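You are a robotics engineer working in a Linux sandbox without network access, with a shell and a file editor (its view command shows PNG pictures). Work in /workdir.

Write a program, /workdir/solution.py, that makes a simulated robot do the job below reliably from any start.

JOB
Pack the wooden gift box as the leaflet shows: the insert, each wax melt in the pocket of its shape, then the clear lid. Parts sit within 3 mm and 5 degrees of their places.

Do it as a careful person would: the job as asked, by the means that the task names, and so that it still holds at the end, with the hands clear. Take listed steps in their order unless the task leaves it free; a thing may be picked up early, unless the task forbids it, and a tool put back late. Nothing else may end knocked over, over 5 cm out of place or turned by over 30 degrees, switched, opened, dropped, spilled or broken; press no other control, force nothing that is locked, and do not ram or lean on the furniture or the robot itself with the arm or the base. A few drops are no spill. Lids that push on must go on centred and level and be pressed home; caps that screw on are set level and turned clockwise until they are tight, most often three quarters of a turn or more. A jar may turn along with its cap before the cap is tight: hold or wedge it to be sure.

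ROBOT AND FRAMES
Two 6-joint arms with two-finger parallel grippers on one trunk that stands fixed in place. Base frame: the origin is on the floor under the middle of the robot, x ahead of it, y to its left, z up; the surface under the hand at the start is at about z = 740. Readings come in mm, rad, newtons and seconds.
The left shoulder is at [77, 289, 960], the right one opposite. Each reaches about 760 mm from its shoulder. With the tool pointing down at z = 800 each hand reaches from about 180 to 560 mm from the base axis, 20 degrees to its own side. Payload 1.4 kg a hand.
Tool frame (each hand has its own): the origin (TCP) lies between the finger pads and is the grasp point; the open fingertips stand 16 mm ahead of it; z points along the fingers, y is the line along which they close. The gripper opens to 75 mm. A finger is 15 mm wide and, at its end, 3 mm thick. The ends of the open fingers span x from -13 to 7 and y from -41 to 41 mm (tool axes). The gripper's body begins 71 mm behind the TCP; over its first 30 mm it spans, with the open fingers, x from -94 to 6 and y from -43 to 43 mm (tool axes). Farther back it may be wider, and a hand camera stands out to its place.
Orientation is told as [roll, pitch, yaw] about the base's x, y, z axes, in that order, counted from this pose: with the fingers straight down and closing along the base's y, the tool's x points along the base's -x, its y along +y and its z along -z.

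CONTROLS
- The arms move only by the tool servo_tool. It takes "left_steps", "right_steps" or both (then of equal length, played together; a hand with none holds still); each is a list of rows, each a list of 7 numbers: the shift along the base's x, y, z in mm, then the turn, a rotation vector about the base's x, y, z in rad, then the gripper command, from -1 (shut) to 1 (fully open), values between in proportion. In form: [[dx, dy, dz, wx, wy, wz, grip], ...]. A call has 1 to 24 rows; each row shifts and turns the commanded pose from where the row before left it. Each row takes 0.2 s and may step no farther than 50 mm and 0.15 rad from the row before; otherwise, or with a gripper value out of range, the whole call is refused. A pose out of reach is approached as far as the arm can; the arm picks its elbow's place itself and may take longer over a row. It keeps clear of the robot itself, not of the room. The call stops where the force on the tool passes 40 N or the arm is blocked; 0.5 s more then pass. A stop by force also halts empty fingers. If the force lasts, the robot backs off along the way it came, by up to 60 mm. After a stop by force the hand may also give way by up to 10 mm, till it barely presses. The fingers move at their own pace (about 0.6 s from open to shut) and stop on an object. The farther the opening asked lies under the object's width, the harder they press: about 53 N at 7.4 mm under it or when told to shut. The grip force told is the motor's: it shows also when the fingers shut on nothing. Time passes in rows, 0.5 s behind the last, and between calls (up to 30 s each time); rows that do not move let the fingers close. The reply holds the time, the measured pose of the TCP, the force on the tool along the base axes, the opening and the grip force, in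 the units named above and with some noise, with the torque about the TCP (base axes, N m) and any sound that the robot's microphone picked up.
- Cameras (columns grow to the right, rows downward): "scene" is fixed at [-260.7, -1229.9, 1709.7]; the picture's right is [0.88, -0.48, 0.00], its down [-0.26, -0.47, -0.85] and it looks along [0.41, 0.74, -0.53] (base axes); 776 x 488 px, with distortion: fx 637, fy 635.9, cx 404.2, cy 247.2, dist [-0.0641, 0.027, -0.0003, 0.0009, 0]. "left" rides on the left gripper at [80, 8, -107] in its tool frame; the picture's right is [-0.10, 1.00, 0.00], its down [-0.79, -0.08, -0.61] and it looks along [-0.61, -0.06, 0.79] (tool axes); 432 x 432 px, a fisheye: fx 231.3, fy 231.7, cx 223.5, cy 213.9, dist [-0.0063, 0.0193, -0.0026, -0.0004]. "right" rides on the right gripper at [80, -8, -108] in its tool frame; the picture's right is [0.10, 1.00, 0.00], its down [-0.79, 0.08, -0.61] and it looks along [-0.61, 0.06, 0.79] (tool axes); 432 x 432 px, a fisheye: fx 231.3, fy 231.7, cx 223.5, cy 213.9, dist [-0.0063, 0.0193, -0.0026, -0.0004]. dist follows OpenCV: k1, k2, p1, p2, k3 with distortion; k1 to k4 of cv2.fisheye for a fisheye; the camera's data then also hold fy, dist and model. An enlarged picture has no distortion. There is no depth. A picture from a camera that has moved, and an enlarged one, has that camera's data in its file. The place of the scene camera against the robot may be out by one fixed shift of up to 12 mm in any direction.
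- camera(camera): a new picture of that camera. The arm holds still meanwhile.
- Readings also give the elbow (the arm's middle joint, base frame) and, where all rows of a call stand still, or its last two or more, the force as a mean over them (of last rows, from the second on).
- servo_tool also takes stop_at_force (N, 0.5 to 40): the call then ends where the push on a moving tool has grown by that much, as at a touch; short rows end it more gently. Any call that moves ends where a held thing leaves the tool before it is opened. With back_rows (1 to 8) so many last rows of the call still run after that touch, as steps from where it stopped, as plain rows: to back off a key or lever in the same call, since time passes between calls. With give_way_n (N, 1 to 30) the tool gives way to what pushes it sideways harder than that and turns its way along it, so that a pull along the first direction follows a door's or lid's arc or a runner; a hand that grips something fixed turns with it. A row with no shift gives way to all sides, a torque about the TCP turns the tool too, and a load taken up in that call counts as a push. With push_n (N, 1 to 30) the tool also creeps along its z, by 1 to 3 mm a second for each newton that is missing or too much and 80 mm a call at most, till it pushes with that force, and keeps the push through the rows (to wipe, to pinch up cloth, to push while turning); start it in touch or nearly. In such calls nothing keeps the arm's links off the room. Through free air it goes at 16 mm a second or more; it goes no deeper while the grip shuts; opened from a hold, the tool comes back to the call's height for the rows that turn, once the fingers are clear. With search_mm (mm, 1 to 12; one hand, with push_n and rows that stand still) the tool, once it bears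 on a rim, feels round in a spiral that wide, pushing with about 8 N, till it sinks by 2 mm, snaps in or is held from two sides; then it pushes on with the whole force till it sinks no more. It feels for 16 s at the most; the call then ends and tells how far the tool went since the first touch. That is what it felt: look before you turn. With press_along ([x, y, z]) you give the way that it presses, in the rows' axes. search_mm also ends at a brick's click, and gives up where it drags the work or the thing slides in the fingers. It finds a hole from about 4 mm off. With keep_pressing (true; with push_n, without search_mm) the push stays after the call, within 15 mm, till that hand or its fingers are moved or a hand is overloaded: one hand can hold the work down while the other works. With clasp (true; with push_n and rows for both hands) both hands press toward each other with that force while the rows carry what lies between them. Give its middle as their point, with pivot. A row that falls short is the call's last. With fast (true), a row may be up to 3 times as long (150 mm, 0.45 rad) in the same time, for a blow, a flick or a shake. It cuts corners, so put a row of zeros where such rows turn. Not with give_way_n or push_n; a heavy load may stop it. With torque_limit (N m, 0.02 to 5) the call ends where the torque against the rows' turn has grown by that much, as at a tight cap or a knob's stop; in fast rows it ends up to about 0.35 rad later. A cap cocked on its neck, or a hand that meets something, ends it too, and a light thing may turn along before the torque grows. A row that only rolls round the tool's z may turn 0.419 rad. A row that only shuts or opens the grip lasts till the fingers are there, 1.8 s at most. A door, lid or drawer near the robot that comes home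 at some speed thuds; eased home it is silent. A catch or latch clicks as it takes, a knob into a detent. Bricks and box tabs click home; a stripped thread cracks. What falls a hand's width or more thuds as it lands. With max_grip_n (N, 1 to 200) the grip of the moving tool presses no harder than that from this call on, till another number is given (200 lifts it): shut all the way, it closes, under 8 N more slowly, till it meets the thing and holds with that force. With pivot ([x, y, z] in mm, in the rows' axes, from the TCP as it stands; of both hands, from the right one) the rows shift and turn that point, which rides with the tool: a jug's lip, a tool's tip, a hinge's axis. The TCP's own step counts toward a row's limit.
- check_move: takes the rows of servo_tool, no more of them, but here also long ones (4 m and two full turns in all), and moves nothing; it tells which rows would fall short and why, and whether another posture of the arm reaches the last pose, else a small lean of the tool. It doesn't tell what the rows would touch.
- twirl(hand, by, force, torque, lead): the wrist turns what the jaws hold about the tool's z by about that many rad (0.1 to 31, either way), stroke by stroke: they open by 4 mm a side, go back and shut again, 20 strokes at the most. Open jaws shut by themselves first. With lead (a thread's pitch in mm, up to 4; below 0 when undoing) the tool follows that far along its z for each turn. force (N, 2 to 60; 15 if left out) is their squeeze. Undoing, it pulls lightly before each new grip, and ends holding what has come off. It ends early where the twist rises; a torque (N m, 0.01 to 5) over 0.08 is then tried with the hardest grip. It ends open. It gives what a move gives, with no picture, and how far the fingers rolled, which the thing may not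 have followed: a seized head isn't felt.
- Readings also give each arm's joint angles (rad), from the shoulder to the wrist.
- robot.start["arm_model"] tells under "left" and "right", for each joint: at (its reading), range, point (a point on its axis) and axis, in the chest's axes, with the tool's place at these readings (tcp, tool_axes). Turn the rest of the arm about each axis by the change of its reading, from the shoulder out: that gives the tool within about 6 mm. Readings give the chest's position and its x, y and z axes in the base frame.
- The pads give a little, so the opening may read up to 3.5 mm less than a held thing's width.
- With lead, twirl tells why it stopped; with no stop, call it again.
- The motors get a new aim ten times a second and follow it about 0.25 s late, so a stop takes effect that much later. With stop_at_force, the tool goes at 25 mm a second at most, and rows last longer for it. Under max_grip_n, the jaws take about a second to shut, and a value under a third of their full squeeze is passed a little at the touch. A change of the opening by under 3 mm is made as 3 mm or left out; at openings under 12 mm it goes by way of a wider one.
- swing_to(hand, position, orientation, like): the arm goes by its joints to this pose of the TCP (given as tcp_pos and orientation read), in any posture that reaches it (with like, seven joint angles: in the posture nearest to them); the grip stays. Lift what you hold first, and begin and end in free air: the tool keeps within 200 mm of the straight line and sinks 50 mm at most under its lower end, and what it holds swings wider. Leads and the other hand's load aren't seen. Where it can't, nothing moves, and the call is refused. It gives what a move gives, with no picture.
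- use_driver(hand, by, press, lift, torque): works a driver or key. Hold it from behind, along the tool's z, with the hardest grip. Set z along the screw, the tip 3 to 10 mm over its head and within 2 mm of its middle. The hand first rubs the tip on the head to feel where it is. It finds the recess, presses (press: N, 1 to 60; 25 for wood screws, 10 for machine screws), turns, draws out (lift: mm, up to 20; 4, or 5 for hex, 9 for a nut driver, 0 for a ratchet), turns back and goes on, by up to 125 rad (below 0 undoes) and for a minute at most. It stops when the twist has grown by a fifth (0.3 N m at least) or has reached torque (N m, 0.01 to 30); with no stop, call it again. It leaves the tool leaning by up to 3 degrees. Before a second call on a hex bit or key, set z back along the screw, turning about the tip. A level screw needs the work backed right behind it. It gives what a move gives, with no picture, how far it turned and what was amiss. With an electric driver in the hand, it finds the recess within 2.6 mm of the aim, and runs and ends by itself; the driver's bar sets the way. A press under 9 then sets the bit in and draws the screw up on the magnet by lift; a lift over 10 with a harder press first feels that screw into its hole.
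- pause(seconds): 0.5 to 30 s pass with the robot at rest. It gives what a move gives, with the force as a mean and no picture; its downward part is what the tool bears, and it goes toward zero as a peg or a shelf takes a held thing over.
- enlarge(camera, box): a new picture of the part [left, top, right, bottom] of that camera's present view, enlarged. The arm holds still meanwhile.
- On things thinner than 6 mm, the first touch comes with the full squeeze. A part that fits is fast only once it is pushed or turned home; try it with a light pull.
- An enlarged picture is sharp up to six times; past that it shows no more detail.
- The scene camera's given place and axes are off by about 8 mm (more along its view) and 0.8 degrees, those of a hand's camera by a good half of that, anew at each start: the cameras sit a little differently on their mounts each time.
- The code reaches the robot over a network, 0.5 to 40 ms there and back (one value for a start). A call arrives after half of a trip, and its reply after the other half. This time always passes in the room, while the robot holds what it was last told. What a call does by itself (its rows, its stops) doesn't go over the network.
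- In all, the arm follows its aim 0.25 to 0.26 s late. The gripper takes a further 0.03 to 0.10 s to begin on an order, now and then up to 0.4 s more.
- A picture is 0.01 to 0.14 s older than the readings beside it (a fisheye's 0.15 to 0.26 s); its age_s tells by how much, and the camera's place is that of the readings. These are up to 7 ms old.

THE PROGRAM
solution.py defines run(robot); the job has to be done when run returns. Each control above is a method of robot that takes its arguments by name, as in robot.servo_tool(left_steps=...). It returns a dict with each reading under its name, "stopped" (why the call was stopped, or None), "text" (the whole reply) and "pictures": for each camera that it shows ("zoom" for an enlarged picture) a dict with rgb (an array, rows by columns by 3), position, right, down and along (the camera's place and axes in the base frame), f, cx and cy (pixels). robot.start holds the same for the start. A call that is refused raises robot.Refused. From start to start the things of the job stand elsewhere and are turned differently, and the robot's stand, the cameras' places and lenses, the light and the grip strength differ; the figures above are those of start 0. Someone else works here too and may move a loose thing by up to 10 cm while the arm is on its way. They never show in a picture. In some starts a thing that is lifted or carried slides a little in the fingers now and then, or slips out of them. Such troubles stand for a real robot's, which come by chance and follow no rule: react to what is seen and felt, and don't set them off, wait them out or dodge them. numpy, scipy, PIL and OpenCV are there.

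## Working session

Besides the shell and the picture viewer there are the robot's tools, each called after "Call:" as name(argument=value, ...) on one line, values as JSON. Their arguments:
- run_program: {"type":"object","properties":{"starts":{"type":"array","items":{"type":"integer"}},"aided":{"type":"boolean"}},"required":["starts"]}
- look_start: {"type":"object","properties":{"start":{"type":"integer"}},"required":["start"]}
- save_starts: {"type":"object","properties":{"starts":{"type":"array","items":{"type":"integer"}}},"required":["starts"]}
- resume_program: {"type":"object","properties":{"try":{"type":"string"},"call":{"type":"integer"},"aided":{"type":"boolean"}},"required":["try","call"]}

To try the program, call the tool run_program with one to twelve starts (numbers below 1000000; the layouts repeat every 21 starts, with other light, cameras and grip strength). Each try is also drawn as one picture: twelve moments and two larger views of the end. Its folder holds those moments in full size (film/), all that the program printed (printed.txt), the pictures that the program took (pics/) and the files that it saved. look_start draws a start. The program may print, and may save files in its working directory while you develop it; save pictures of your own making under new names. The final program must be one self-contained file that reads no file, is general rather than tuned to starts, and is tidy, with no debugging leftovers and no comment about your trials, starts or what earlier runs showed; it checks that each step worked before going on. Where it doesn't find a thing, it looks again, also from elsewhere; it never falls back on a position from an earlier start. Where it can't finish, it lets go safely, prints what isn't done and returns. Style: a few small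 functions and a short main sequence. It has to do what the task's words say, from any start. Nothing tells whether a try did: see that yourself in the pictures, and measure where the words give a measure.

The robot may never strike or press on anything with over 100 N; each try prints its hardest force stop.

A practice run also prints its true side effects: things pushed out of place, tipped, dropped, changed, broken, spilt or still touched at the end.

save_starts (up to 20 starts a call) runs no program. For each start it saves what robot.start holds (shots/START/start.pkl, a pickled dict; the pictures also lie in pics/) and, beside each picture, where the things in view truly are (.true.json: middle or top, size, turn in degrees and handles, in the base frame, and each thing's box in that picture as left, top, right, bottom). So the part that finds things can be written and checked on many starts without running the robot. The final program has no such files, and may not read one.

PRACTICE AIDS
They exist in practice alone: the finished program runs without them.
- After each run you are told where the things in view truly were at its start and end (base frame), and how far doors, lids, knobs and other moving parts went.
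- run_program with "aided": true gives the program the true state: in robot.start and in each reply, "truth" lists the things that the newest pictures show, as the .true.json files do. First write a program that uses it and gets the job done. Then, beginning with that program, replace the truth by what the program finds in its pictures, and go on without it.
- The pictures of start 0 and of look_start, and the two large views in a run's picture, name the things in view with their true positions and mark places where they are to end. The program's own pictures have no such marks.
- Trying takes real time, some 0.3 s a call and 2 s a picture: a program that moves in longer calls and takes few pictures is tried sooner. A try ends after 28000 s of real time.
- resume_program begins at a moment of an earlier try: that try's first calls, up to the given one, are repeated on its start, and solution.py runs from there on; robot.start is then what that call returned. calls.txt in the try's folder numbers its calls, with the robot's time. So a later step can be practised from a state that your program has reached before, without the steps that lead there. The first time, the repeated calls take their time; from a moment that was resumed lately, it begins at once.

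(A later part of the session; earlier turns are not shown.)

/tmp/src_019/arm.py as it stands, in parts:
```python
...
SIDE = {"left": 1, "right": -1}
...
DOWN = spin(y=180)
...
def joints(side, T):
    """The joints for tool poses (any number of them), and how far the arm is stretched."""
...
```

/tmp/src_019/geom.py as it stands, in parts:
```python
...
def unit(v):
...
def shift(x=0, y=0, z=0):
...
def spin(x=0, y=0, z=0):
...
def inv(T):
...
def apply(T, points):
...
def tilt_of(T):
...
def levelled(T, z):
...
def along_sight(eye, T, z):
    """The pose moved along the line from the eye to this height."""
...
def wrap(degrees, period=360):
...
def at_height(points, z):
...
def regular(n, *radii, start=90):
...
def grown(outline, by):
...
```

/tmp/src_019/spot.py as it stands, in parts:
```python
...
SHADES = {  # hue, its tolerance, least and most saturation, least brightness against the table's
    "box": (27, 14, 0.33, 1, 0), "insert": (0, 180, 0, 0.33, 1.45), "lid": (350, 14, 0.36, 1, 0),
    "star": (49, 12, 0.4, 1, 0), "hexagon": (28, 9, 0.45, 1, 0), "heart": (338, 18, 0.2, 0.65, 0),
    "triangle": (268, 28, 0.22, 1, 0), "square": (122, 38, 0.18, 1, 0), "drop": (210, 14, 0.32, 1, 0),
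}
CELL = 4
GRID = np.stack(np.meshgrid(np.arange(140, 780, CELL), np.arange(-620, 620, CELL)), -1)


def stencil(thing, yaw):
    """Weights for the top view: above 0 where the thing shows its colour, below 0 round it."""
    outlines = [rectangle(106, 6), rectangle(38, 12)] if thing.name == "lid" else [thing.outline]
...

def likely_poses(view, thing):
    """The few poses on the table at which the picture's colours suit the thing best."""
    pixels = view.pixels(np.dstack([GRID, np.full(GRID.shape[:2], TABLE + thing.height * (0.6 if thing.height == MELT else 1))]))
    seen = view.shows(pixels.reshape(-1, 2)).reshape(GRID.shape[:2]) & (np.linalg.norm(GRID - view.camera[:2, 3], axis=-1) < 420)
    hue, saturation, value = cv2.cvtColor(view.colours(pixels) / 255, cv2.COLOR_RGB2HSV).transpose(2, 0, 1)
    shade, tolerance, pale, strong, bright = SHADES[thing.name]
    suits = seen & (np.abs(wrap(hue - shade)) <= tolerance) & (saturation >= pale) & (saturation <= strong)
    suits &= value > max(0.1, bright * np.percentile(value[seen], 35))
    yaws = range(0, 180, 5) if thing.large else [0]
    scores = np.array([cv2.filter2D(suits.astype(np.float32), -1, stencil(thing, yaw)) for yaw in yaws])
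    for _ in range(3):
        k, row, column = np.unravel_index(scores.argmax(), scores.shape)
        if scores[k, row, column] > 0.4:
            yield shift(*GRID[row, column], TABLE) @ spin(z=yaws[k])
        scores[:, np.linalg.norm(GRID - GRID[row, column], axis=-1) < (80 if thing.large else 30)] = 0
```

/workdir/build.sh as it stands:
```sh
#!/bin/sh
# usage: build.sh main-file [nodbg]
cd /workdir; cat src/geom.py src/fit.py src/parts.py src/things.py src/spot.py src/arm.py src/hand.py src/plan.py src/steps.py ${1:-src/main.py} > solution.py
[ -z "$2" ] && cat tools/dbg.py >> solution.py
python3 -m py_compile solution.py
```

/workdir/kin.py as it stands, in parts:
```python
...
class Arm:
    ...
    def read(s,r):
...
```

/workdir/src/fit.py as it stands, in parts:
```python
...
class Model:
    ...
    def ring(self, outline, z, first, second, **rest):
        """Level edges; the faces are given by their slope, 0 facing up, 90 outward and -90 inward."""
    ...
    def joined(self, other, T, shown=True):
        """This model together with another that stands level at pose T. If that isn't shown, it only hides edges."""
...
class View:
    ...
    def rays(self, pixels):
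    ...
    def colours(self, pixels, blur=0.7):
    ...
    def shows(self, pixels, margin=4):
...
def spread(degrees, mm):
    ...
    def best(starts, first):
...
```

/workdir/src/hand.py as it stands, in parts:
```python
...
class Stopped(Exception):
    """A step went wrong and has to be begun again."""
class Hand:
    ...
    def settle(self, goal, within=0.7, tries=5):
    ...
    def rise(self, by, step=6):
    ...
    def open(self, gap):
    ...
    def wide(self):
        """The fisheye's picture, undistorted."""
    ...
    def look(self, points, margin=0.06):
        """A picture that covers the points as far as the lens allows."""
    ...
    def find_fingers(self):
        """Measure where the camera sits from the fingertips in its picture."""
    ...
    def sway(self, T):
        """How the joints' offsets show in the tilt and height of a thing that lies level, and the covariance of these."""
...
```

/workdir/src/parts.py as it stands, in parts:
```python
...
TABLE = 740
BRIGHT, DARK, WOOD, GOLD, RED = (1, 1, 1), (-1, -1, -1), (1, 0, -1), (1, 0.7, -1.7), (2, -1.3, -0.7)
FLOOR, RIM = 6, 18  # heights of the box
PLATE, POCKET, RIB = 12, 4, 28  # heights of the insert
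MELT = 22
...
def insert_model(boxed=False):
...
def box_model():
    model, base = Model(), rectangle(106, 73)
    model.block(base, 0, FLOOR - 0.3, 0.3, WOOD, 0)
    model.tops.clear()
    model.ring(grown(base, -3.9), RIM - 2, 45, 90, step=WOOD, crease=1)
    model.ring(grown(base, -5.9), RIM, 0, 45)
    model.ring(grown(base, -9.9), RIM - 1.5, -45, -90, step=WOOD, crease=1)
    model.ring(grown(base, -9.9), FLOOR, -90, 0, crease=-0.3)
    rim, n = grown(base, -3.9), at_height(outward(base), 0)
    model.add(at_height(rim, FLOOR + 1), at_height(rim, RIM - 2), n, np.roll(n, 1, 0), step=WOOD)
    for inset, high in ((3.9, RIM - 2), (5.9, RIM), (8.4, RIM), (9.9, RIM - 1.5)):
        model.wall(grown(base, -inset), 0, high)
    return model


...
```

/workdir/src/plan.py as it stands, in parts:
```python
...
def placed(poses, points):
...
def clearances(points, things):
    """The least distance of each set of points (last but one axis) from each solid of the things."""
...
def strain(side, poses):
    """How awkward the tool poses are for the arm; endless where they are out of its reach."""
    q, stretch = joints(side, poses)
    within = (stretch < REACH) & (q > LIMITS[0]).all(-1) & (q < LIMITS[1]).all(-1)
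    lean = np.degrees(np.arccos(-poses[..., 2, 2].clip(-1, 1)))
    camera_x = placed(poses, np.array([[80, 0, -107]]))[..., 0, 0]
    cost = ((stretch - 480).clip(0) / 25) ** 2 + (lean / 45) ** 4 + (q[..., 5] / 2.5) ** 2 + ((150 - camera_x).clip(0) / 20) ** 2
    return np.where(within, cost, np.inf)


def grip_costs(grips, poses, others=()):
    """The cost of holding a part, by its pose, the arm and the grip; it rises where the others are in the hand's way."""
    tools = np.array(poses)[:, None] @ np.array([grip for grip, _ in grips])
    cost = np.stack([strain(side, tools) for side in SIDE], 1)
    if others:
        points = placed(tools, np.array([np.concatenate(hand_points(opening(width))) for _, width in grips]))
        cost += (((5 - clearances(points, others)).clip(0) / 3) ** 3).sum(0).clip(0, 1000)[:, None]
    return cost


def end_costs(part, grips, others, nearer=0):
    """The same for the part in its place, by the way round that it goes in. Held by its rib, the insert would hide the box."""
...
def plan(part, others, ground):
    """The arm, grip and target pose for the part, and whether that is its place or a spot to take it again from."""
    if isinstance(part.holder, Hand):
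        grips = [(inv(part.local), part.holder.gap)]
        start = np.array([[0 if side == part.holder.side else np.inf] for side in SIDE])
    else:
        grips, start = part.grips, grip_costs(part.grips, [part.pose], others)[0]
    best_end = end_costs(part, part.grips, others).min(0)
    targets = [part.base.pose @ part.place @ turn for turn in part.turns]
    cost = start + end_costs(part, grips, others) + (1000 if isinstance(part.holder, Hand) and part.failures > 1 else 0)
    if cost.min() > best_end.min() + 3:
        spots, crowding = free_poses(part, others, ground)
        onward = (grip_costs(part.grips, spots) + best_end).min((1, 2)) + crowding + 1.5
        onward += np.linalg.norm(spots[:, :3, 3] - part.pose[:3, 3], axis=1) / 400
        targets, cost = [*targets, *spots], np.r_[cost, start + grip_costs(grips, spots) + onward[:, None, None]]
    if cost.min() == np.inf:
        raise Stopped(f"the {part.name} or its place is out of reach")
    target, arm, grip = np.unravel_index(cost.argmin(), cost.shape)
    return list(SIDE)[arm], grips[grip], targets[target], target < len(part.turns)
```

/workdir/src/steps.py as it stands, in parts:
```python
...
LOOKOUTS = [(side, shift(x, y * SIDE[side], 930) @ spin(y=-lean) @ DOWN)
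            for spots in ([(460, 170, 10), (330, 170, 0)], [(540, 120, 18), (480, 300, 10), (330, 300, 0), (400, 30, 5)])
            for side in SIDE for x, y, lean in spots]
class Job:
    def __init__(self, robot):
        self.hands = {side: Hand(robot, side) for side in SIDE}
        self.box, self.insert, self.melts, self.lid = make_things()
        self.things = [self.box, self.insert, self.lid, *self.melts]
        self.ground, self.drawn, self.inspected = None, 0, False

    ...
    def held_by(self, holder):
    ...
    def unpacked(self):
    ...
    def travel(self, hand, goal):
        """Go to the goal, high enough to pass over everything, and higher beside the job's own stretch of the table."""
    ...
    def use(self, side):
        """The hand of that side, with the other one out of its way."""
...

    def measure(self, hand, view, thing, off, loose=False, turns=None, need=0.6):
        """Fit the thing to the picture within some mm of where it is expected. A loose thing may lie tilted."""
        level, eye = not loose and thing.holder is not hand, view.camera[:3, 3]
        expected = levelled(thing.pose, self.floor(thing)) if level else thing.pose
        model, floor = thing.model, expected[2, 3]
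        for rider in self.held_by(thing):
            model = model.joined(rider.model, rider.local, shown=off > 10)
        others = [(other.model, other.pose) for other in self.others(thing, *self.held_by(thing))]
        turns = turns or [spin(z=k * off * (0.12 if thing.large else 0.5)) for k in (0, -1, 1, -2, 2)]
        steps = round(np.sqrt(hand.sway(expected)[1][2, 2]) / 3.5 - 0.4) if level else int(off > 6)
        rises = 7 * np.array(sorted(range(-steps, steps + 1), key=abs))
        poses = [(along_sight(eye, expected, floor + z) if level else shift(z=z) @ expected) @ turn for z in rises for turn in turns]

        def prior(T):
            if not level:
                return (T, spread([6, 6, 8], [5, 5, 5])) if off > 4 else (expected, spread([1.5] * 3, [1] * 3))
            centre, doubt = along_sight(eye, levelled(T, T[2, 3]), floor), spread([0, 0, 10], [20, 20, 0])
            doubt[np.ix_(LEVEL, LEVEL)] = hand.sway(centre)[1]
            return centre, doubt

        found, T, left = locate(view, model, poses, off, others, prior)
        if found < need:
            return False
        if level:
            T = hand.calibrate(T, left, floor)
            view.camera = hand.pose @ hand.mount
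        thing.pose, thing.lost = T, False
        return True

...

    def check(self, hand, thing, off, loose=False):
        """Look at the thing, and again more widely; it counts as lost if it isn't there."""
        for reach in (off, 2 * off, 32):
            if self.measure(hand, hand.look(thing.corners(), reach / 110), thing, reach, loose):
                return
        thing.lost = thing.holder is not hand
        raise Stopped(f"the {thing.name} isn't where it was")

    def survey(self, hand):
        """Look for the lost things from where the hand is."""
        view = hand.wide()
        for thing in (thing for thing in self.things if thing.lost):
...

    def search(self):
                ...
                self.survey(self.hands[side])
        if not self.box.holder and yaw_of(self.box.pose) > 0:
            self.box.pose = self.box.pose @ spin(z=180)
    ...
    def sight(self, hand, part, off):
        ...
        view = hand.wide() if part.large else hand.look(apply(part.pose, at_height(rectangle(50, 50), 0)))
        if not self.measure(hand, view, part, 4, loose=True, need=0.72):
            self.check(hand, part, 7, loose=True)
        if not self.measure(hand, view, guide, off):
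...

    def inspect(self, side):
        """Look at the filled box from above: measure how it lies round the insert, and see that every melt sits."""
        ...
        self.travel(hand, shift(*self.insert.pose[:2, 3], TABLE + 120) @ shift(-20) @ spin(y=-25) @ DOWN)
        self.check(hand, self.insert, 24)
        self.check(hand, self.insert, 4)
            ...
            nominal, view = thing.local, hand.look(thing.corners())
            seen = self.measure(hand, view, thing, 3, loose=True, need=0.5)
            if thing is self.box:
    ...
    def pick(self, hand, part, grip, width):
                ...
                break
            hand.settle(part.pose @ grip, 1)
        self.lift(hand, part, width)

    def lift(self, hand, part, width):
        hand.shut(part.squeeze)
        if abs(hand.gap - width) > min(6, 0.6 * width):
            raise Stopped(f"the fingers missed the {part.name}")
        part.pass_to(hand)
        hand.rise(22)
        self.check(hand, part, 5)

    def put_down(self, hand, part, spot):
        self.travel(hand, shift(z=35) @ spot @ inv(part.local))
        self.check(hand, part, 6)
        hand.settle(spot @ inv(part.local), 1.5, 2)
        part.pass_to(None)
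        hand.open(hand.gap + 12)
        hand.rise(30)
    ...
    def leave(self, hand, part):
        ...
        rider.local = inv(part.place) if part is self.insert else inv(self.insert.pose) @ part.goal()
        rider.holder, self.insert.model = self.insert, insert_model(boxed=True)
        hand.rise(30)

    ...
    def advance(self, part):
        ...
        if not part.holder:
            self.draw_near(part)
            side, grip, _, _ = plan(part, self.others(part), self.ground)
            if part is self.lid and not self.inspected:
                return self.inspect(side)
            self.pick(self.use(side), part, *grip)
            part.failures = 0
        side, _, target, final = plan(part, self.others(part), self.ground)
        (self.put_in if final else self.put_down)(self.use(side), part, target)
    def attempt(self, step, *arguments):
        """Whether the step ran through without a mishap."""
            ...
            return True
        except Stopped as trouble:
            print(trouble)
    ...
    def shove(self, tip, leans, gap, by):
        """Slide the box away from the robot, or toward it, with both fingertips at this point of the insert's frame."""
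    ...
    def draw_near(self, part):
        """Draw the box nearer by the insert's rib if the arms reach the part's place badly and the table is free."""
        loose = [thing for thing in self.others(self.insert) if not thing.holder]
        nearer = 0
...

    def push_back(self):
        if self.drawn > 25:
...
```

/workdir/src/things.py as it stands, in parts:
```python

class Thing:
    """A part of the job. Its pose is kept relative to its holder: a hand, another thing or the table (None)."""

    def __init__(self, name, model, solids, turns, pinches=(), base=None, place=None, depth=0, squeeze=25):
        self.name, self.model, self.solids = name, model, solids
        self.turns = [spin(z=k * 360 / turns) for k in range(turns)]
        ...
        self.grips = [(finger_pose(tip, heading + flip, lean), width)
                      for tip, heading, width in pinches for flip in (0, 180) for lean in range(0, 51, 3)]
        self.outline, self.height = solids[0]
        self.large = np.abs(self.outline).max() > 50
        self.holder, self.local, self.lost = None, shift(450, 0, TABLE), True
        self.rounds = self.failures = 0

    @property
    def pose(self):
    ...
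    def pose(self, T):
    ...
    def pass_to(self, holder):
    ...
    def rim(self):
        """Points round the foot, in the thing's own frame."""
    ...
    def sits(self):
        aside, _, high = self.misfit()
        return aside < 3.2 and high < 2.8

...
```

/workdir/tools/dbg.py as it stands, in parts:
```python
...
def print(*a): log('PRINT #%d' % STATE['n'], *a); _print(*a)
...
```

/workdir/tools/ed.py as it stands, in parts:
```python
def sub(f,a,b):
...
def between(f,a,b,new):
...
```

```bash
cd /workdir && cp -r src /tmp/src_022
PYTHONPATH=tools python3 - <<'EOF'
from ed import *
sub('src/parts.py','model.ring(grown(base, -5.9), RIM, 0, 45)','model.ring(grown(base, -5.9), RIM, 0, 45, step=WOOD)')

# things
sub('src/things.py','''

class Thing:
    """A part of the job. Its pose is kept relative to its holder: a hand, another thing or the table (None)."""
''','''

LEANS = range(0, 51, 3)


class Thing:
    """A part of the job. Its pose is kept relative to its holder: a hand, another thing or the table (None).

    A loose thing isn't known to lie level at its usual height."""
''')
sub('src/things.py','for lean in range(0, 51, 3)]','for lean in LEANS]')
sub('src/things.py','''        self.holder, self.local, self.lost = None, shift(450, 0, TABLE), True
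        self.rounds = self.failures = 0
''','''        self.holder, self.local, self.lost, self.loose = None, shift(450, 0, TABLE), True, False
        self.rounds, self.failures, self.tried = 0, 0, np.zeros((2, 2 * len(pinches)))
''')
sub('src/things.py','return aside < 3.2 and high < 2.8','return aside < (5 if self.large else 3.2) and high < 2.8')

# spot
between('src/spot.py','def likely_poses','    yaws = range','''def shaded(colours, thing, seen):
    """Which of the colours suit the thing."""
    hue, saturation, value = cv2.cvtColor(colours / 255, cv2.COLOR_RGB2HSV).transpose(2, 0, 1)
    shade, tolerance, pale, strong, bright = SHADES[thing.name]
    suits = seen & (np.abs(wrap(hue - shade)) <= tolerance) & (saturation >= pale) & (saturation <= strong)
    return suits & (value > max(0.1, bright * np.percentile(value[seen], 35)))


def likely_poses(view, thing):
    """The few poses on the table at which the picture's colours suit the thing best."""
    pixels = view.pixels(np.dstack([GRID, np.full(GRID.shape[:2], TABLE + thing.height * (1 if thing.large else 0.6))]))
    seen = view.shows(pixels.reshape(-1, 2)).reshape(GRID.shape[:2]) & (np.linalg.norm(GRID - view.camera[:2, 3], axis=-1) < 420)
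    suits = shaded(view.colours(pixels), thing, seen)
''')
open('src/spot.py','a').write('''

def fallen_poses(view, thing):
    """Poses to try for a thing that may lie anyhow near the line of sight to its present pose."""
    eye = view.camera[:3, 3]
    if thing.large:
        return [along_sight(eye, thing.pose, TABLE + z) @ spin(*tilt, yaw) for z in (2, 11, 20, 29)
                for tilt in [(0, 0), *regular(4, 7)] for yaw in (0, 180, -4, 4, 176, 184)]
    patches = cv2.morphologyEx(shaded(cv2.blur(view.rgb, (3, 3)), thing, view.blocked == 0).astype(np.uint8), cv2.MORPH_OPEN, np.ones((7, 7)))
    borders = cv2.findContours(patches, cv2.RETR_EXTERNAL, cv2.CHAIN_APPROX_SIMPLE)[0]
    return outline_poses(eye, view.rays(max(borders, key=cv2.contourArea)[:, 0]), thing) if borders else [thing.pose]


def outline_poses(eye, rays, melt):
    """The poses in which the melt best fills a bundle of rays. Outlines are compared by how far they reach in each direction."""
    axis = unit(rays.min(0) + rays.max(0))
    across = unit(np.cross(axis, [0, 1, 0]))
    ways, distance = regular(24, 1) @ [across, np.cross(axis, across)], (TABLE + 22 - eye[2]) / axis[2]
    corners = np.concatenate([at_height(grown(melt.outline, -0.4), z * (MELT / 2 - 0.4)) for z in (-1, 1)])
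    points = corners @ ATTITUDES.transpose(0, 2, 1) + distance * axis
    seen, expected = ((p @ ways.T / (p @ axis)[..., None]).max(-2) for p in (rays, points))
    centred = np.eye(24) - ways @ ways.T / 12
    scale = (seen.mean() / expected.mean(1))[:, None]
    middles = eye + unit(axis + (seen - scale * expected) @ ways / 12) * distance / scale
    misses = ((seen - scale * expected) @ centred).std(1) * distance + (np.abs(middles[:, 2] - TABLE - 25) - 25).clip(0) / 20
    poses = np.tile(np.eye(4), (len(misses), 1, 1))
    poses[:, :3, :3], poses[:, :3, 3] = ATTITUDES, middles
    return list(poses[np.argsort(misses)[:40]] @ shift(z=-MELT / 2))
''')
sub('src/spot.py','''np.arange(-620, 620, CELL)), -1)
''','''np.arange(-620, 620, CELL)), -1)
ATTITUDES = Rotation.from_euler("ZXZ", [(way, tilt, yaw - way) for tilt in range(0, 91, 10) for yaw in range(0, 360, 10)
                                        for way in np.linspace(0, 360, 1 + int(35 * np.sin(np.radians(tilt))), endpoint=False)],
                                degrees=True).as_matrix()
''')

# plan
between('src/plan.py','    camera_x = placed','    return np.where(within','''    by_trunk = ([192, 886] - placed(poses, np.array([[80, 0, -107]]))[..., 0, ::2]).min(-1).clip(0)  # the camera, in x and z
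    cost = ((stretch - 480).clip(0) / 25) ** 2 + (lean / 45) ** 4 + (q[..., 5] / 2.5) ** 2 + (by_trunk / 7) ** 2
''')
sub('src/plan.py','''        cost += (((5 - clearances(points, others)).clip(0) / 3) ** 3).sum(0).clip(0, 1000)[:, None]
''','''        room = np.r_[clearances(points, others), [points[..., 2].min(-1) - TABLE]]
        cost += (((5 - room).clip(0) / 3) ** 3).sum(0).clip(0, 1000)[:, None]
''')
sub('src/plan.py','''grip_costs(part.grips, [part.pose], others)[0]
''','''grip_costs(part.grips, [part.pose], others)[0] + part.tried.repeat(len(LEANS), 1)
''')
sub('src/plan.py','''    target, arm, grip = np.unravel_index(cost.argmin(), cost.shape)
''','''    target, arm, grip = np.unravel_index(cost.argmin(), cost.shape)
    part.tried[arm, grip // len(LEANS)] += not part.holder
''')
open('src/plan.py','a').write('''

def overlook(point):
    """The arm and the pose from which its camera sees this point of the table best."""
    poses = np.array([shift(*point[:2], TABLE + 15) @ spin(y=-lean) @ DOWN @ shift(-20, 0, -115) for lean in range(10, 46, 5)])
    cost = np.array([strain(side, poses) + joints(side, poses)[1] / 500 for side in SIDE])
    arm, k = np.unravel_index(cost.argmin(), cost.shape)
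    return list(SIDE)[arm], poses[k]
''')

# steps
between('src/steps.py','    def measure(','        def prior(T)','''    def guesses(self, hand, view, thing, off, yaws):
        """Poses to try for the thing: its own, turned by these angles, and at other heights."""
        if thing.loose:
            poses = [shift(z=z) @ thing.pose for z in ((0, -7, 7) if off > 6 else (0,))]
        else:
            expected = levelled(thing.pose, self.floor(thing))
            steps = round(np.sqrt(hand.sway(expected)[1][2, 2]) / 3.5 - 0.4)
            poses = [along_sight(view.camera[:3, 3], expected, expected[2, 3] + 7 * k) for k in sorted(range(-steps, steps + 1), key=abs)]
        return [T @ spin(z=yaw) for T in poses for yaw in yaws]

    def measure(self, hand, view, thing, off, need=0.6, poses=None):
        """Fit the thing to the picture within some mm of where it is expected. What lies level also calibrates the hand."""
        model, floor, eye = thing.model, self.floor(thing), view.camera[:3, 3]
        for rider in self.held_by(thing):
            model = model.joined(rider.model, rider.local, shown=off > 10)
        others = [(other.model, other.pose) for other in self.others(thing, *self.held_by(thing))]
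        poses = poses or self.guesses(hand, view, thing, off, np.array([0, -1, 1, -2, 2]) * off * (0.12 if thing.large else 0.5))

''')
sub('src/steps.py','''            if not level:
                return (T, spread([6, 6, 8], [5, 5, 5])) if off > 4 else (expected, spread([1.5] * 3, [1] * 3))''','''            if thing.loose:
                return (T, spread([6, 6, 8], [5, 5, 5])) if off > 4 else (thing.pose, spread([1.5] * 3, [1] * 3))''')
sub('src/steps.py','''        if level:
            T = hand.calibrate''','''        if not thing.loose:
            T = hand.calibrate''')
sub('src/steps.py','def check(self, hand, thing, off, loose=False):','def check(self, hand, thing, off):')
sub('src/steps.py','thing, reach, loose):','thing, reach):')
between('src/steps.py','    def survey(','        if not self.box.holder and yaw_of','''    def identify(self, hand, thing):
        """Whether a close look shows the whole thing somewhere about its present pose."""
        view = hand.look(thing.corners(), 0.09 if thing.loose else 0.06)
        yaws = (0, 180, -5, 5, 175, 185) if thing.large else range(0, 360 // len(thing.turns), 12)
        poses = fallen_poses(view, thing) if thing.loose else self.guesses(hand, view, thing, 16, yaws)
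        seen = self.measure(hand, view, thing, 7 if thing.loose and not thing.large else 16, 0.68, poses)
        return seen and view.shows(view.pixels(apply(thing.pose, thing.rim()))).mean() > 0.8

    def survey(self, hand):
        """Look for the lost things from where the hand is."""
        view = hand.wide()
        for thing in (thing for thing in self.things if thing.lost):
            last = thing.pose
            for thing.pose in likely_poses(view, thing):
                if self.identify(hand, thing):
                    break
            else:
                thing.pose, thing.lost = last, True
            view.camera = hand.pose @ hand.mount

    def search(self):
        """Go from one lookout to the next till nothing is lost, first to where a thing was last seen."""
        for side, lookout in [overlook(thing.pose[:3, 3]) for thing in self.things if thing.lost and self.ground] + LOOKOUTS:
            if not any(thing.lost for thing in self.things):
                break
            if not any(thing.large for thing in self.held_by(self.hands[side])):
                self.travel(self.use(side), lookout)
                self.survey(self.hands[side])
        for part in self.unpacked():
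            part.loose ^= part.lost
''')
sub('src/steps.py','''        if not self.measure(hand, view, part, 4, loose=True, need=0.72):
            self.check(hand, part, 7, loose=True)''','''        if not self.measure(hand, view, part, 4, need=0.7):
            self.check(hand, part, 7)''')
between('src/steps.py','    def inspect(','        self.check(hand, self.insert, 24)','''    def inspect(self):
        """Look at the filled box from above: measure how it lies round the insert, and see that every melt sits."""
        side, lookout = overlook(self.insert.pose[:3, 3])
        hand = self.use(side)
        self.travel(hand, lookout)
''')
sub('src/steps.py','self.measure(hand, view, thing, 3, loose=True, need=0.5)','self.measure(hand, view, thing, 3, need=0.5)')
sub('src/steps.py','''            hand.settle(part.pose @ grip, 1)
        self.lift(hand, part, width)
''','''            hand.settle(part.pose @ grip, 1)
        if np.linalg.norm((part.pose @ grip - hand.pose)[:3, 3]) > 5:
            raise Stopped(f"the fingers don't get round the {part.name}")
        self.lift(hand, part, width)
''')
sub('src/steps.py','''        part.pass_to(hand)
        hand.rise(22)''','''        part.pass_to(hand)
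        part.loose, part.failures = True, 0
        hand.rise(22)''')
sub('src/steps.py','''        self.check(hand, part, 6)
        hand.settle(spot @ inv(part.local), 1.5, 2)
        part.pass_to(None)
''','''        self.measure(hand, hand.look(part.corners()), part, 8)
        hand.settle(spot @ inv(part.local), 1.5, 2)
        part.pass_to(None)
        part.loose, part.tried = False, 0 * part.tried
''')
sub('src/steps.py','''        rider.holder, self.insert.model = self.insert, insert_model(boxed=True)
''','''        rider.holder, rider.loose = self.insert, True
        self.insert.model, self.insert.loose = insert_model(boxed=True), False
''')
between('src/steps.py','            self.draw_near(part)\n','        side, _, target, final','''            self.draw_near(part)
            if part is self.lid and not self.inspected:
                return self.inspect()
            side, grip, _, _ = plan(part, self.others(part), self.ground)
            self.pick(self.use(side), part, *grip)
''')
sub('src/steps.py','''        part.loose, part.failures = True, 0
''','''        part.loose = True
''')
sub('src/steps.py','''            self.pick(self.use(side), part, *grip)
''','''            self.pick(self.use(side), part, *grip)
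            part.failures = 0
''')
sub('src/steps.py','except Stopped as trouble:','except (Stopped, self.robot.Refused) as trouble:')
sub('src/steps.py','''        self.hands = {side''','''        self.robot, self.hands = robot, {side''')
between('src/steps.py','        loose = [thing for thing in self.others(self.insert)','    def push_back','''        def effort(parts, nearer):
            return max(end_costs(part, part.grips, (), nearer).min() for part in parts) / (0.7 if part.large else 1.6)

        if part is self.insert or effort([part], 0) < 1.6:
            return
        alike = [other for other in self.unpacked() if other.large == part.large]
        about = [thing for thing in self.others(self.insert) if not thing.holder and not thing.loose]
        nearer = 0
        while nearer < 170 and effort(alike, nearer) > 1:
            if clearances(apply(shift(-nearer - 10) @ self.box.pose, self.box.rim()), about).min() < 8:
                break
            nearer += 10
        if nearer:
            self.shove((0, 22, PLATE + 3), range(24, 51, 3), 54, -nearer)

''')
EOF
cat tools/ed.py; ./build.sh; sed -n 1,200p src/steps.py | grep -n "loose" 
```

```text
def sub(f,a,b):
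    s=open(f).read(); assert a in s,(f,a); open(f,'w').write(s.replace(a,b))
def between(f,a,b,new):
    s=open(f).read(); i=s.index(a); j=s.index(b,i) if b else len(s); open(f,'w').write(s[:i]+new+s[j:])
68:        if thing.loose:
85:            if thing.loose:
94:        if not thing.loose:
114:        view = hand.look(thing.corners(), 0.09 if thing.loose else 0.06)
116:        poses = fallen_poses(view, thing) if thing.loose else self.guesses(hand, view, thing, 16, yaws)
117:        seen = self.measure(hand, view, thing, 7 if thing.loose and not thing.large else 16, 0.68, poses)
141:            part.loose ^= part.lost
```

```bash
cd /workdir && cat > src/main.py <<'EOF'


def run(robot):
    job = Job(robot)
    for hand in job.hands.values():
        hand.find_fingers()
    while job.unpacked() and job.unpacked()[0].rounds < 12:
        part = job.unpacked()[0]
        part.rounds += 1
        if not job.attempt(job.advance, part):
            part.failures += 1
    for part in job.unpacked():
        print("not done:", part.name)
        if part.holder:
            part.failures += 2
            job.attempt(job.advance, part)
    job.attempt(job.push_back)
    for hand in job.hands.values():
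        job.attempt(job.park, hand)
EOF
./build.sh && python3 - <<'EOF'
import time
g={}; t=time.time()
exec(''.join(open(f'/workdir/src/{n}.py').read() for n in 'geom fit parts things spot arm hand plan steps'.split()),g); globals().update(g)
print(time.time()-t, ATTITUDES.shape)
for p in [(468,25),(668,25),(700,125),(240,100),(500,-300),(620,260),(300,0)]:
    s,T=overlook(np.array(p)); print(p,s,T[:3,3].round(),round(180-tilt_of(T)),strain(s,T).round(2))
EOF
```

```text
0.5241756439208984 (8028, 3, 3)
(468, 25) left [447.  25. 870.] 20 0.1
(668, 25) left [601.  25. 850.] 45 1.03
(700, 125) left [641. 125. 856.] 40 0.66
(240, 100) left [230. 100. 871.] 15 0.13
(500, -300) right [ 470. -300.  868.] 25 0.1
(620, 260) left [590. 260. 868.] 25 0.1
(300, 0) left [290.   0. 871.] 15 0.14
```

Call:
run_program(starts=[9,5,2,4,6,8], aided=true)

```text
start 9: the program ran to its end; ended at 0 s after 0 calls; force stops 0; side effects: none; picture: runs/024_start9/film.png
truly, at the start (base frame, mm): cream box insert middle [364.0, -195.0, 754.0], turned -2.0 degrees; pink heart wax melt middle [291.0, -87.0, 751.0], turned 72.0 degrees; orange hexagon wax melt middle [246.0, 166.0, 751.0], turned 11.0 degrees; yellow star wax melt middle [330.0, 102.0, 751.0], turned -6.0 degrees; blue drop wax melt middle [302.0, -27.0, 751.0], turned 97.0 degrees; green square wax melt middle [236.0, 29.0, 751.0], turned 180.0 degrees; purple triangle wax melt middle [234.0, 98.0, 751.0], turned 142.0 degrees; clear ribboned lid middle [423.0, 260.0, 767.0], turned 15.0 degrees; wooden gift box middle [468.0, 25.0, 749.0], turned -90.0 degrees; mould funnel middle [323.0, 415.0, 754.0], turned -80.0 degrees; pink mould half middle [428.0, 420.0, 786.0], turned -70.0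 degrees; yellow mould band middle [293.0, 515.0, 746.0], turned -99.0 degrees; leaflet middle [680.0, 9.0, 873.0], turned -90.0 degrees; steel mould foot middle [408.0, 565.0, 757.0], turned -90.0 degrees
truly, at the end (base frame, mm): cream box insert middle [364.0, -195.0, 754.0], turned -2.0 degrees; pink heart wax melt middle [291.0, -87.0, 751.0], turned 72.0 degrees; orange hexagon wax melt middle [246.0, 166.0, 751.0], turned 11.0 degrees; yellow star wax melt middle [330.0, 102.0, 751.0], turned -6.0 degrees; blue drop wax melt middle [302.0, -27.0, 751.0], turned 97.0 degrees; green square wax melt middle [236.0, 29.0, 751.0], turned 180.0 degrees; purple triangle wax melt middle [234.0, 98.0, 751.0], turned 142.0 degrees; clear ribboned lid middle [423.0, 260.0, 767.0], turned 15.0 degrees; wooden gift box middle [468.0, 25.0, 749.0], turned -90.0 degrees; mould funnel middle [323.0, 415.0, 754.0], turned -80.0 degrees; pink mould half middle [428.0, 420.0, 786.0], turned -70.0 degrees; yellow mould band middle [293.0, 515.0, 746.0], turned -99.0 degrees; leaflet middle [680.0, 9.0, 873.0], turned -90.0 degrees; steel mould foot middle [408.0, 565.0, 757.0], turned -90.0 degrees
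(name, melt_model(name), [(hull, MELT)], TURNS.get(name, 1), stable_pinches(hull, 10.5),
                 ~~~~~^^^^^^^^^^^^^^^^^^^^^^^^^^^^^^^^^^^^^^^^^^^^^^^^^^^^^^^^^^^^^^^^^^^^^^^^^^^^^^^^^^^^^^^^
                       insert, shift(*place, POCKET), PLATE - POCKET))
                       ^^^^^^^^^^^^^^^^^^^^^^^^^^^^^^^^^^^^^^^^^^^^^^
  File "solution.py", line 435, in __init__
    self.rounds, self.failures, self.tried = 0, 0, np.zeros((2, 2 * len(pinches)))
                                                                    ~~~^^^^^^^^^
TypeError: object of type 'generator' has no len()

start 5: the program ran to its end; ended at 0 s after 0 calls; force stops 0; side effects: none; picture: runs/024_start5/film.png
truly, at the start (base frame, mm): cream box insert middle [576.0, -174.0, 754.0], turned 1.0 degrees; pink heart wax melt middle [518.0, -65.0, 751.0], turned 177.0 degrees; orange hexagon wax melt middle [469.0, 232.0, 751.0], turned -32.0 degrees; yellow star wax melt middle [486.0, 51.0, 751.0], turned 85.0 degrees; blue drop wax melt middle [524.0, 126.0, 751.0], turned -87.0 degrees; green square wax melt middle [431.0, -170.0, 751.0], turned 78.0 degrees; purple triangle wax melt middle [450.0, -18.0, 751.0], turned 21.0 degrees; clear ribboned lid middle [644.0, 262.0, 767.0], turned 16.0 degrees; mould funnel middle [523.0, 415.0, 754.0], turned -80.0 degrees; pink mould half middle [628.0, 420.0, 786.0], turned -70.0 degrees; yellow mould band middle [493.0, 515.0, 746.0], turned -99.0 degrees; wooden gift box middle [668.0, 25.0, 749.0], turned -90.0 degrees
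truly, at the end (base frame, mm): cream box insert middle [576.0, -174.0, 754.0], turned 1.0 degrees; pink heart wax melt middle [518.0, -65.0, 751.0], turned 177.0 degrees; orange hexagon wax melt middle [469.0, 232.0, 751.0], turned -32.0 degrees; yellow star wax melt middle [486.0, 51.0, 751.0], turned 85.0 degrees; blue drop wax melt middle [524.0, 126.0, 751.0], turned -87.0 degrees; green square wax melt middle [431.0, -170.0, 751.0], turned 78.0 degrees; purple triangle wax melt middle [450.0, -18.0, 751.0], turned 21.0 degrees; clear ribboned lid middle [644.0, 262.0, 767.0], turned 16.0 degrees; mould funnel middle [523.0, 415.0, 754.0], turned -80.0 degrees; pink mould half middle [628.0, 420.0, 786.0], turned -70.0 degrees; yellow mould band middle [493.0, 515.0, 746.0], turned -99.0 degrees; wooden gift box middle [668.0, 25.0, 749.0], turned -90.0 degrees
(name, melt_model(name), [(hull, MELT)], TURNS.get(name, 1), stable_pinches(hull, 10.5),
                 ~~~~~^^^^^^^^^^^^^^^^^^^^^^^^^^^^^^^^^^^^^^^^^^^^^^^^^^^^^^^^^^^^^^^^^^^^^^^^^^^^^^^^^^^^^^^^
                       insert, shift(*place, POCKET), PLATE - POCKET))
                       ^^^^^^^^^^^^^^^^^^^^^^^^^^^^^^^^^^^^^^^^^^^^^^
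  File "solution.py", line 435, in __init__
    self.rounds, self.failures, self.tried = 0, 0, np.zeros((2, 2 * len(pinches)))
                                                                    ~~~^^^^^^^^^
TypeError: object of type 'generator' has no len()

start 2: the program ran to its end; ended at 0 s after 0 calls; force stops 0; side effects: none; picture: runs/024_start2/film.png
truly, at the start (base frame, mm): cream box insert middle [547.0, -131.0, 754.0], turned -5.0 degrees; pink heart wax melt middle [411.0, 86.0, 751.0], turned 62.0 degrees; orange hexagon wax melt middle [346.0, 340.0, 751.0], turned -91.0 degrees; yellow star wax melt middle [433.0, 172.0, 751.0], turned 171.0 degrees; blue drop wax melt middle [363.0, -90.0, 751.0], turned -29.0 degrees; green square wax melt middle [357.0, -173.0, 751.0], turned -92.0 degrees; purple triangle wax melt middle [333.0, 218.0, 751.0], turned -79.0 degrees; clear ribboned lid middle [511.0, 289.0, 767.0], turned 2.0 degrees; wooden gift box middle [568.0, 75.0, 749.0], turned -90.0 degrees; mould funnel middle [423.0, 465.0, 754.0], turned -80.0 degrees; pink mould half middle [528.0, 470.0, 786.0], turned -70.0 degrees; yellow mould band middle [393.0, 565.0, 746.0], turned -99.0 degrees
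truly, at the end (base frame, mm): cream box insert middle [547.0, -131.0, 754.0], turned -5.0 degrees; pink heart wax melt middle [411.0, 86.0, 751.0], turned 62.0 degrees; orange hexagon wax melt middle [346.0, 340.0, 751.0], turned -91.0 degrees; yellow star wax melt middle [433.0, 172.0, 751.0], turned 171.0 degrees; blue drop wax melt middle [363.0, -90.0, 751.0], turned -29.0 degrees; green square wax melt middle [357.0, -173.0, 751.0], turned -92.0 degrees; purple triangle wax melt middle [333.0, 218.0, 751.0], turned -79.0 degrees; clear ribboned lid middle [511.0, 289.0, 767.0], turned 2.0 degrees; wooden gift box middle [568.0, 75.0, 749.0], turned -90.0 degrees; mould funnel middle [423.0, 465.0, 754.0], turned -80.0 degrees; pink mould half middle [528.0, 470.0, 786.0], turned -70.0 degrees; yellow mould band middle [393.0, 565.0, 746.0], turned -99.0 degrees
(name, melt_model(name), [(hull, MELT)], TURNS.get(name, 1), stable_pinches(hull, 10.5),
                 ~~~~~^^^^^^^^^^^^^^^^^^^^^^^^^^^^^^^^^^^^^^^^^^^^^^^^^^^^^^^^^^^^^^^^^^^^^^^^^^^^^^^^^^^^^^^^
                       insert, shift(*place, POCKET), PLATE - POCKET))
                       ^^^^^^^^^^^^^^^^^^^^^^^^^^^^^^^^^^^^^^^^^^^^^^
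  File "solution.py", line 435, in __init__
    self.rounds, self.failures, self.tried = 0, 0, np.zeros((2, 2 * len(pinches)))
                                                                    ~~~^^^^^^^^^
TypeError: object of type 'generator' has no len()

start 4: the program ran to its end; ended at 0 s after 0 calls; force stops 0; side effects: none; picture: runs/024_start4/film.png
truly, at the start (base frame, mm): cream box insert middle [560.0, -256.0, 754.0], turned -1.0 degrees; pink heart wax melt middle [433.0, -77.0, 751.0], turned -119.0 degrees; orange hexagon wax melt middle [356.0, -74.0, 751.0], turned 60.0 degrees; yellow star wax melt middle [340.0, 120.0, 751.0], turned -105.0 degrees; blue drop wax melt middle [367.0, -220.0, 751.0], turned 124.0 degrees; green square wax melt middle [421.0, -151.0, 751.0], turned -76.0 degrees; purple triangle wax melt middle [439.0, 44.0, 751.0], turned -153.0 degrees; clear ribboned lid middle [512.0, 210.0, 767.0], turned -7.0 degrees; wooden gift box middle [568.0, -25.0, 749.0], turned -90.0 degrees; mould funnel middle [423.0, 365.0, 754.0], turned -80.0 degrees
truly, at the end (base frame, mm): cream box insert middle [560.0, -256.0, 754.0], turned -1.0 degrees; pink heart wax melt middle [433.0, -77.0, 751.0], turned -119.0 degrees; orange hexagon wax melt middle [356.0, -74.0, 751.0], turned 60.0 degrees; yellow star wax melt middle [340.0, 120.0, 751.0], turned -105.0 degrees; blue drop wax melt middle [367.0, -220.0, 751.0], turned 124.0 degrees; green square wax melt middle [421.0, -151.0, 751.0], turned -76.0 degrees; purple triangle wax melt middle [439.0, 44.0, 751.0], turned -153.0 degrees; clear ribboned lid middle [512.0, 210.0, 767.0], turned -7.0 degrees; wooden gift box middle [568.0,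 -25.0, 749.0], turned -90.0 degrees; mould funnel middle [423.0, 365.0, 754.0], turned -80.0 degrees
(name, melt_model(name), [(hull, MELT)], TURNS.get(name, 1), stable_pinches(hull, 10.5),
                 ~~~~~^^^^^^^^^^^^^^^^^^^^^^^^^^^^^^^^^^^^^^^^^^^^^^^^^^^^^^^^^^^^^^^^^^^^^^^^^^^^^^^^^^^^^^^^
                       insert, shift(*place, POCKET), PLATE - POCKET))
                       ^^^^^^^^^^^^^^^^^^^^^^^^^^^^^^^^^^^^^^^^^^^^^^
  File "solution.py", line 435, in __init__
    self.rounds, self.failures, self.tried = 0, 0, np.zeros((2, 2 * len(pinches)))
                                                                    ~~~^^^^^^^^^
TypeError: object of type 'generator' has no len()

start 6: the program ran to its end; ended at 0 s after 0 calls; force stops 0; side effects: none; picture: runs/024_start6/film.png
truly, at the start (base frame, mm): cream box insert middle [569.0, -212.0, 754.0], turned 1.0 degrees; pink heart wax melt middle [397.0, 64.0, 751.0], turned -175.0 degrees; orange hexagon wax melt middle [405.0, 131.0, 751.0], turned -28.0 degrees; yellow star wax melt middle [473.0, -12.0, 751.0], turned 55.0 degrees; blue drop wax melt middle [403.0, -69.0, 751.0], turned 165.0 degrees; green square wax melt middle [478.0, -108.0, 751.0], turned 47.0 degrees; purple triangle wax melt middle [484.0, 87.0, 751.0], turned 78.0 degrees; clear ribboned lid middle [597.0, 268.0, 767.0], turned -9.0 degrees; mould funnel middle [473.0, 415.0, 754.0], turned -80.0 degrees; wooden gift box middle [618.0, 25.0, 749.0], turned -90.0 degrees
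truly, at the end (base frame, mm): cream box insert middle [569.0, -212.0, 754.0], turned 1.0 degrees; pink heart wax melt middle [397.0, 64.0, 751.0], turned -175.0 degrees; orange hexagon wax melt middle [405.0, 131.0, 751.0], turned -28.0 degrees; yellow star wax melt middle [473.0, -12.0, 751.0], turned 55.0 degrees; blue drop wax melt middle [403.0, -69.0, 751.0], turned 165.0 degrees; green square wax melt middle [478.0, -108.0, 751.0], turned 47.0 degrees; purple triangle wax melt middle [484.0, 87.0, 751.0], turned 78.0 degrees; clear ribboned lid middle [597.0, 268.0, 767.0], turned -9.0 degrees; mould funnel middle [473.0, 415.0, 754.0], turned -80.0 degrees; wooden gift box middle [618.0, 25.0, 749.0], turned -90.0 degrees
(name, melt_model(name), [(hull, MELT)], TURNS.get(name, 1), stable_pinches(hull, 10.5),
                 ~~~~~^^^^^^^^^^^^^^^^^^^^^^^^^^^^^^^^^^^^^^^^^^^^^^^^^^^^^^^^^^^^^^^^^^^^^^^^^^^^^^^^^^^^^^^^
                       insert, shift(*place, POCKET), PLATE - POCKET))
                       ^^^^^^^^^^^^^^^^^^^^^^^^^^^^^^^^^^^^^^^^^^^^^^
  File "solution.py", line 435, in __init__
    self.rounds, self.failures, self.tried = 0, 0, np.zeros((2, 2 * len(pinches)))
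                                                                    ~~~^^^^^^^^^
TypeError: object of type 'generator' has no len()

start 8: the program ran to its end; ended at 0 s after 0 calls; force stops 0; side effects: none; picture: runs/024_start8/film.png
truly, at the start (base frame, mm): cream box insert middle [615.0, -217.0, 754.0], turned -3.0 degrees; pink heart wax melt middle [485.0, 8.0, 751.0], turned 118.0 degrees; orange hexagon wax melt middle [430.0, 195.0, 751.0], turned -70.0 degrees; yellow star wax melt middle [421.0, -74.0, 751.0], turned -43.0 degrees; blue drop wax melt middle [444.0, -156.0, 751.0], turned 130.0 degrees; green square wax melt middle [424.0, -249.0, 751.0], turned -57.0 degrees; purple triangle wax melt middle [472.0, 79.0, 751.0], turned 123.0 degrees; clear ribboned lid middle [595.0, 200.0, 767.0], turned -1.0 degrees; yellow mould band middle [443.0, 465.0, 746.0], turned -99.0 degrees; mould funnel middle [473.0, 365.0, 754.0], turned -80.0 degrees; red mould band middle [443.0, 565.0, 746.0], turned -85.0 degrees; pink mould half middle [578.0, 370.0, 786.0], turned -70.0 degrees; steel mould foot middle [558.0, 515.0, 757.0], turned -90.0 degrees; blue mould band middle [473.0, 665.0, 746.0], turned -78.0 degrees; pink mould half middle [578.0, 655.0, 786.0], turned 75.0 degrees; wooden gift box middle [618.0, -25.0, 749.0], turned -90.0 degrees
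truly, at the end (base frame, mm): cream box insert middle [615.0, -217.0, 754.0], turned -3.0 degrees; pink heart wax melt middle [485.0, 8.0, 751.0], turned 118.0 degrees; orange hexagon wax melt middle [430.0, 195.0, 751.0], turned -70.0 degrees; yellow star wax melt middle [421.0, -74.0, 751.0], turned -43.0 degrees; blue drop wax melt middle [444.0, -156.0, 751.0], turned 130.0 degrees; green square wax melt middle [424.0, -249.0, 751.0], turned -57.0 degrees; purple triangle wax melt middle [472.0, 79.0, 751.0], turned 123.0 degrees; clear ribboned lid middle [595.0, 200.0, 767.0], turned -1.0 degrees; yellow mould band middle [443.0, 465.0, 746.0], turned -99.0 degrees; mould funnel middle [473.0, 365.0, 754.0], turned -80.0 degrees; red mould band middle [443.0, 565.0, 746.0], turned -85.0 degrees; pink mould half middle [578.0, 370.0, 786.0], turned -70.0 degrees; steel mould foot middle [558.0, 515.0, 757.0], turned -90.0 degrees; blue mould band middle [473.0, 665.0, 746.0], turned -78.0 degrees; pink mould half middle [578.0, 655.0, 786.0], turned 75.0 degrees; wooden gift box middle [618.0, -25.0, 749.0], turned -90.0 degrees
(name, melt_model(name), [(hull, MELT)], TURNS.get(name, 1), stable_pinches(hull, 10.5),
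                 ~~~~~^^^^^^^^^^^^^^^^^^^^^^^^^^^^^^^^^^^^^^^^^^^^^^^^^^^^^^^^^^^^^^^^^^^^^^^^^^^^^^^^^^^^^^^^
                       insert, shift(*place, POCKET), PLATE - POCKET))
                       ^^^^^^^^^^^^^^^^^^^^^^^^^^^^^^^^^^^^^^^^^^^^^^
  File "solution.py", line 435, in __init__
    self.rounds, self.failures, self.tried = 0, 0, np.zeros((2, 2 * len(pinches)))
                                                                    ~~~^^^^^^^^^
TypeError: object of type 'generator' has no len()
```

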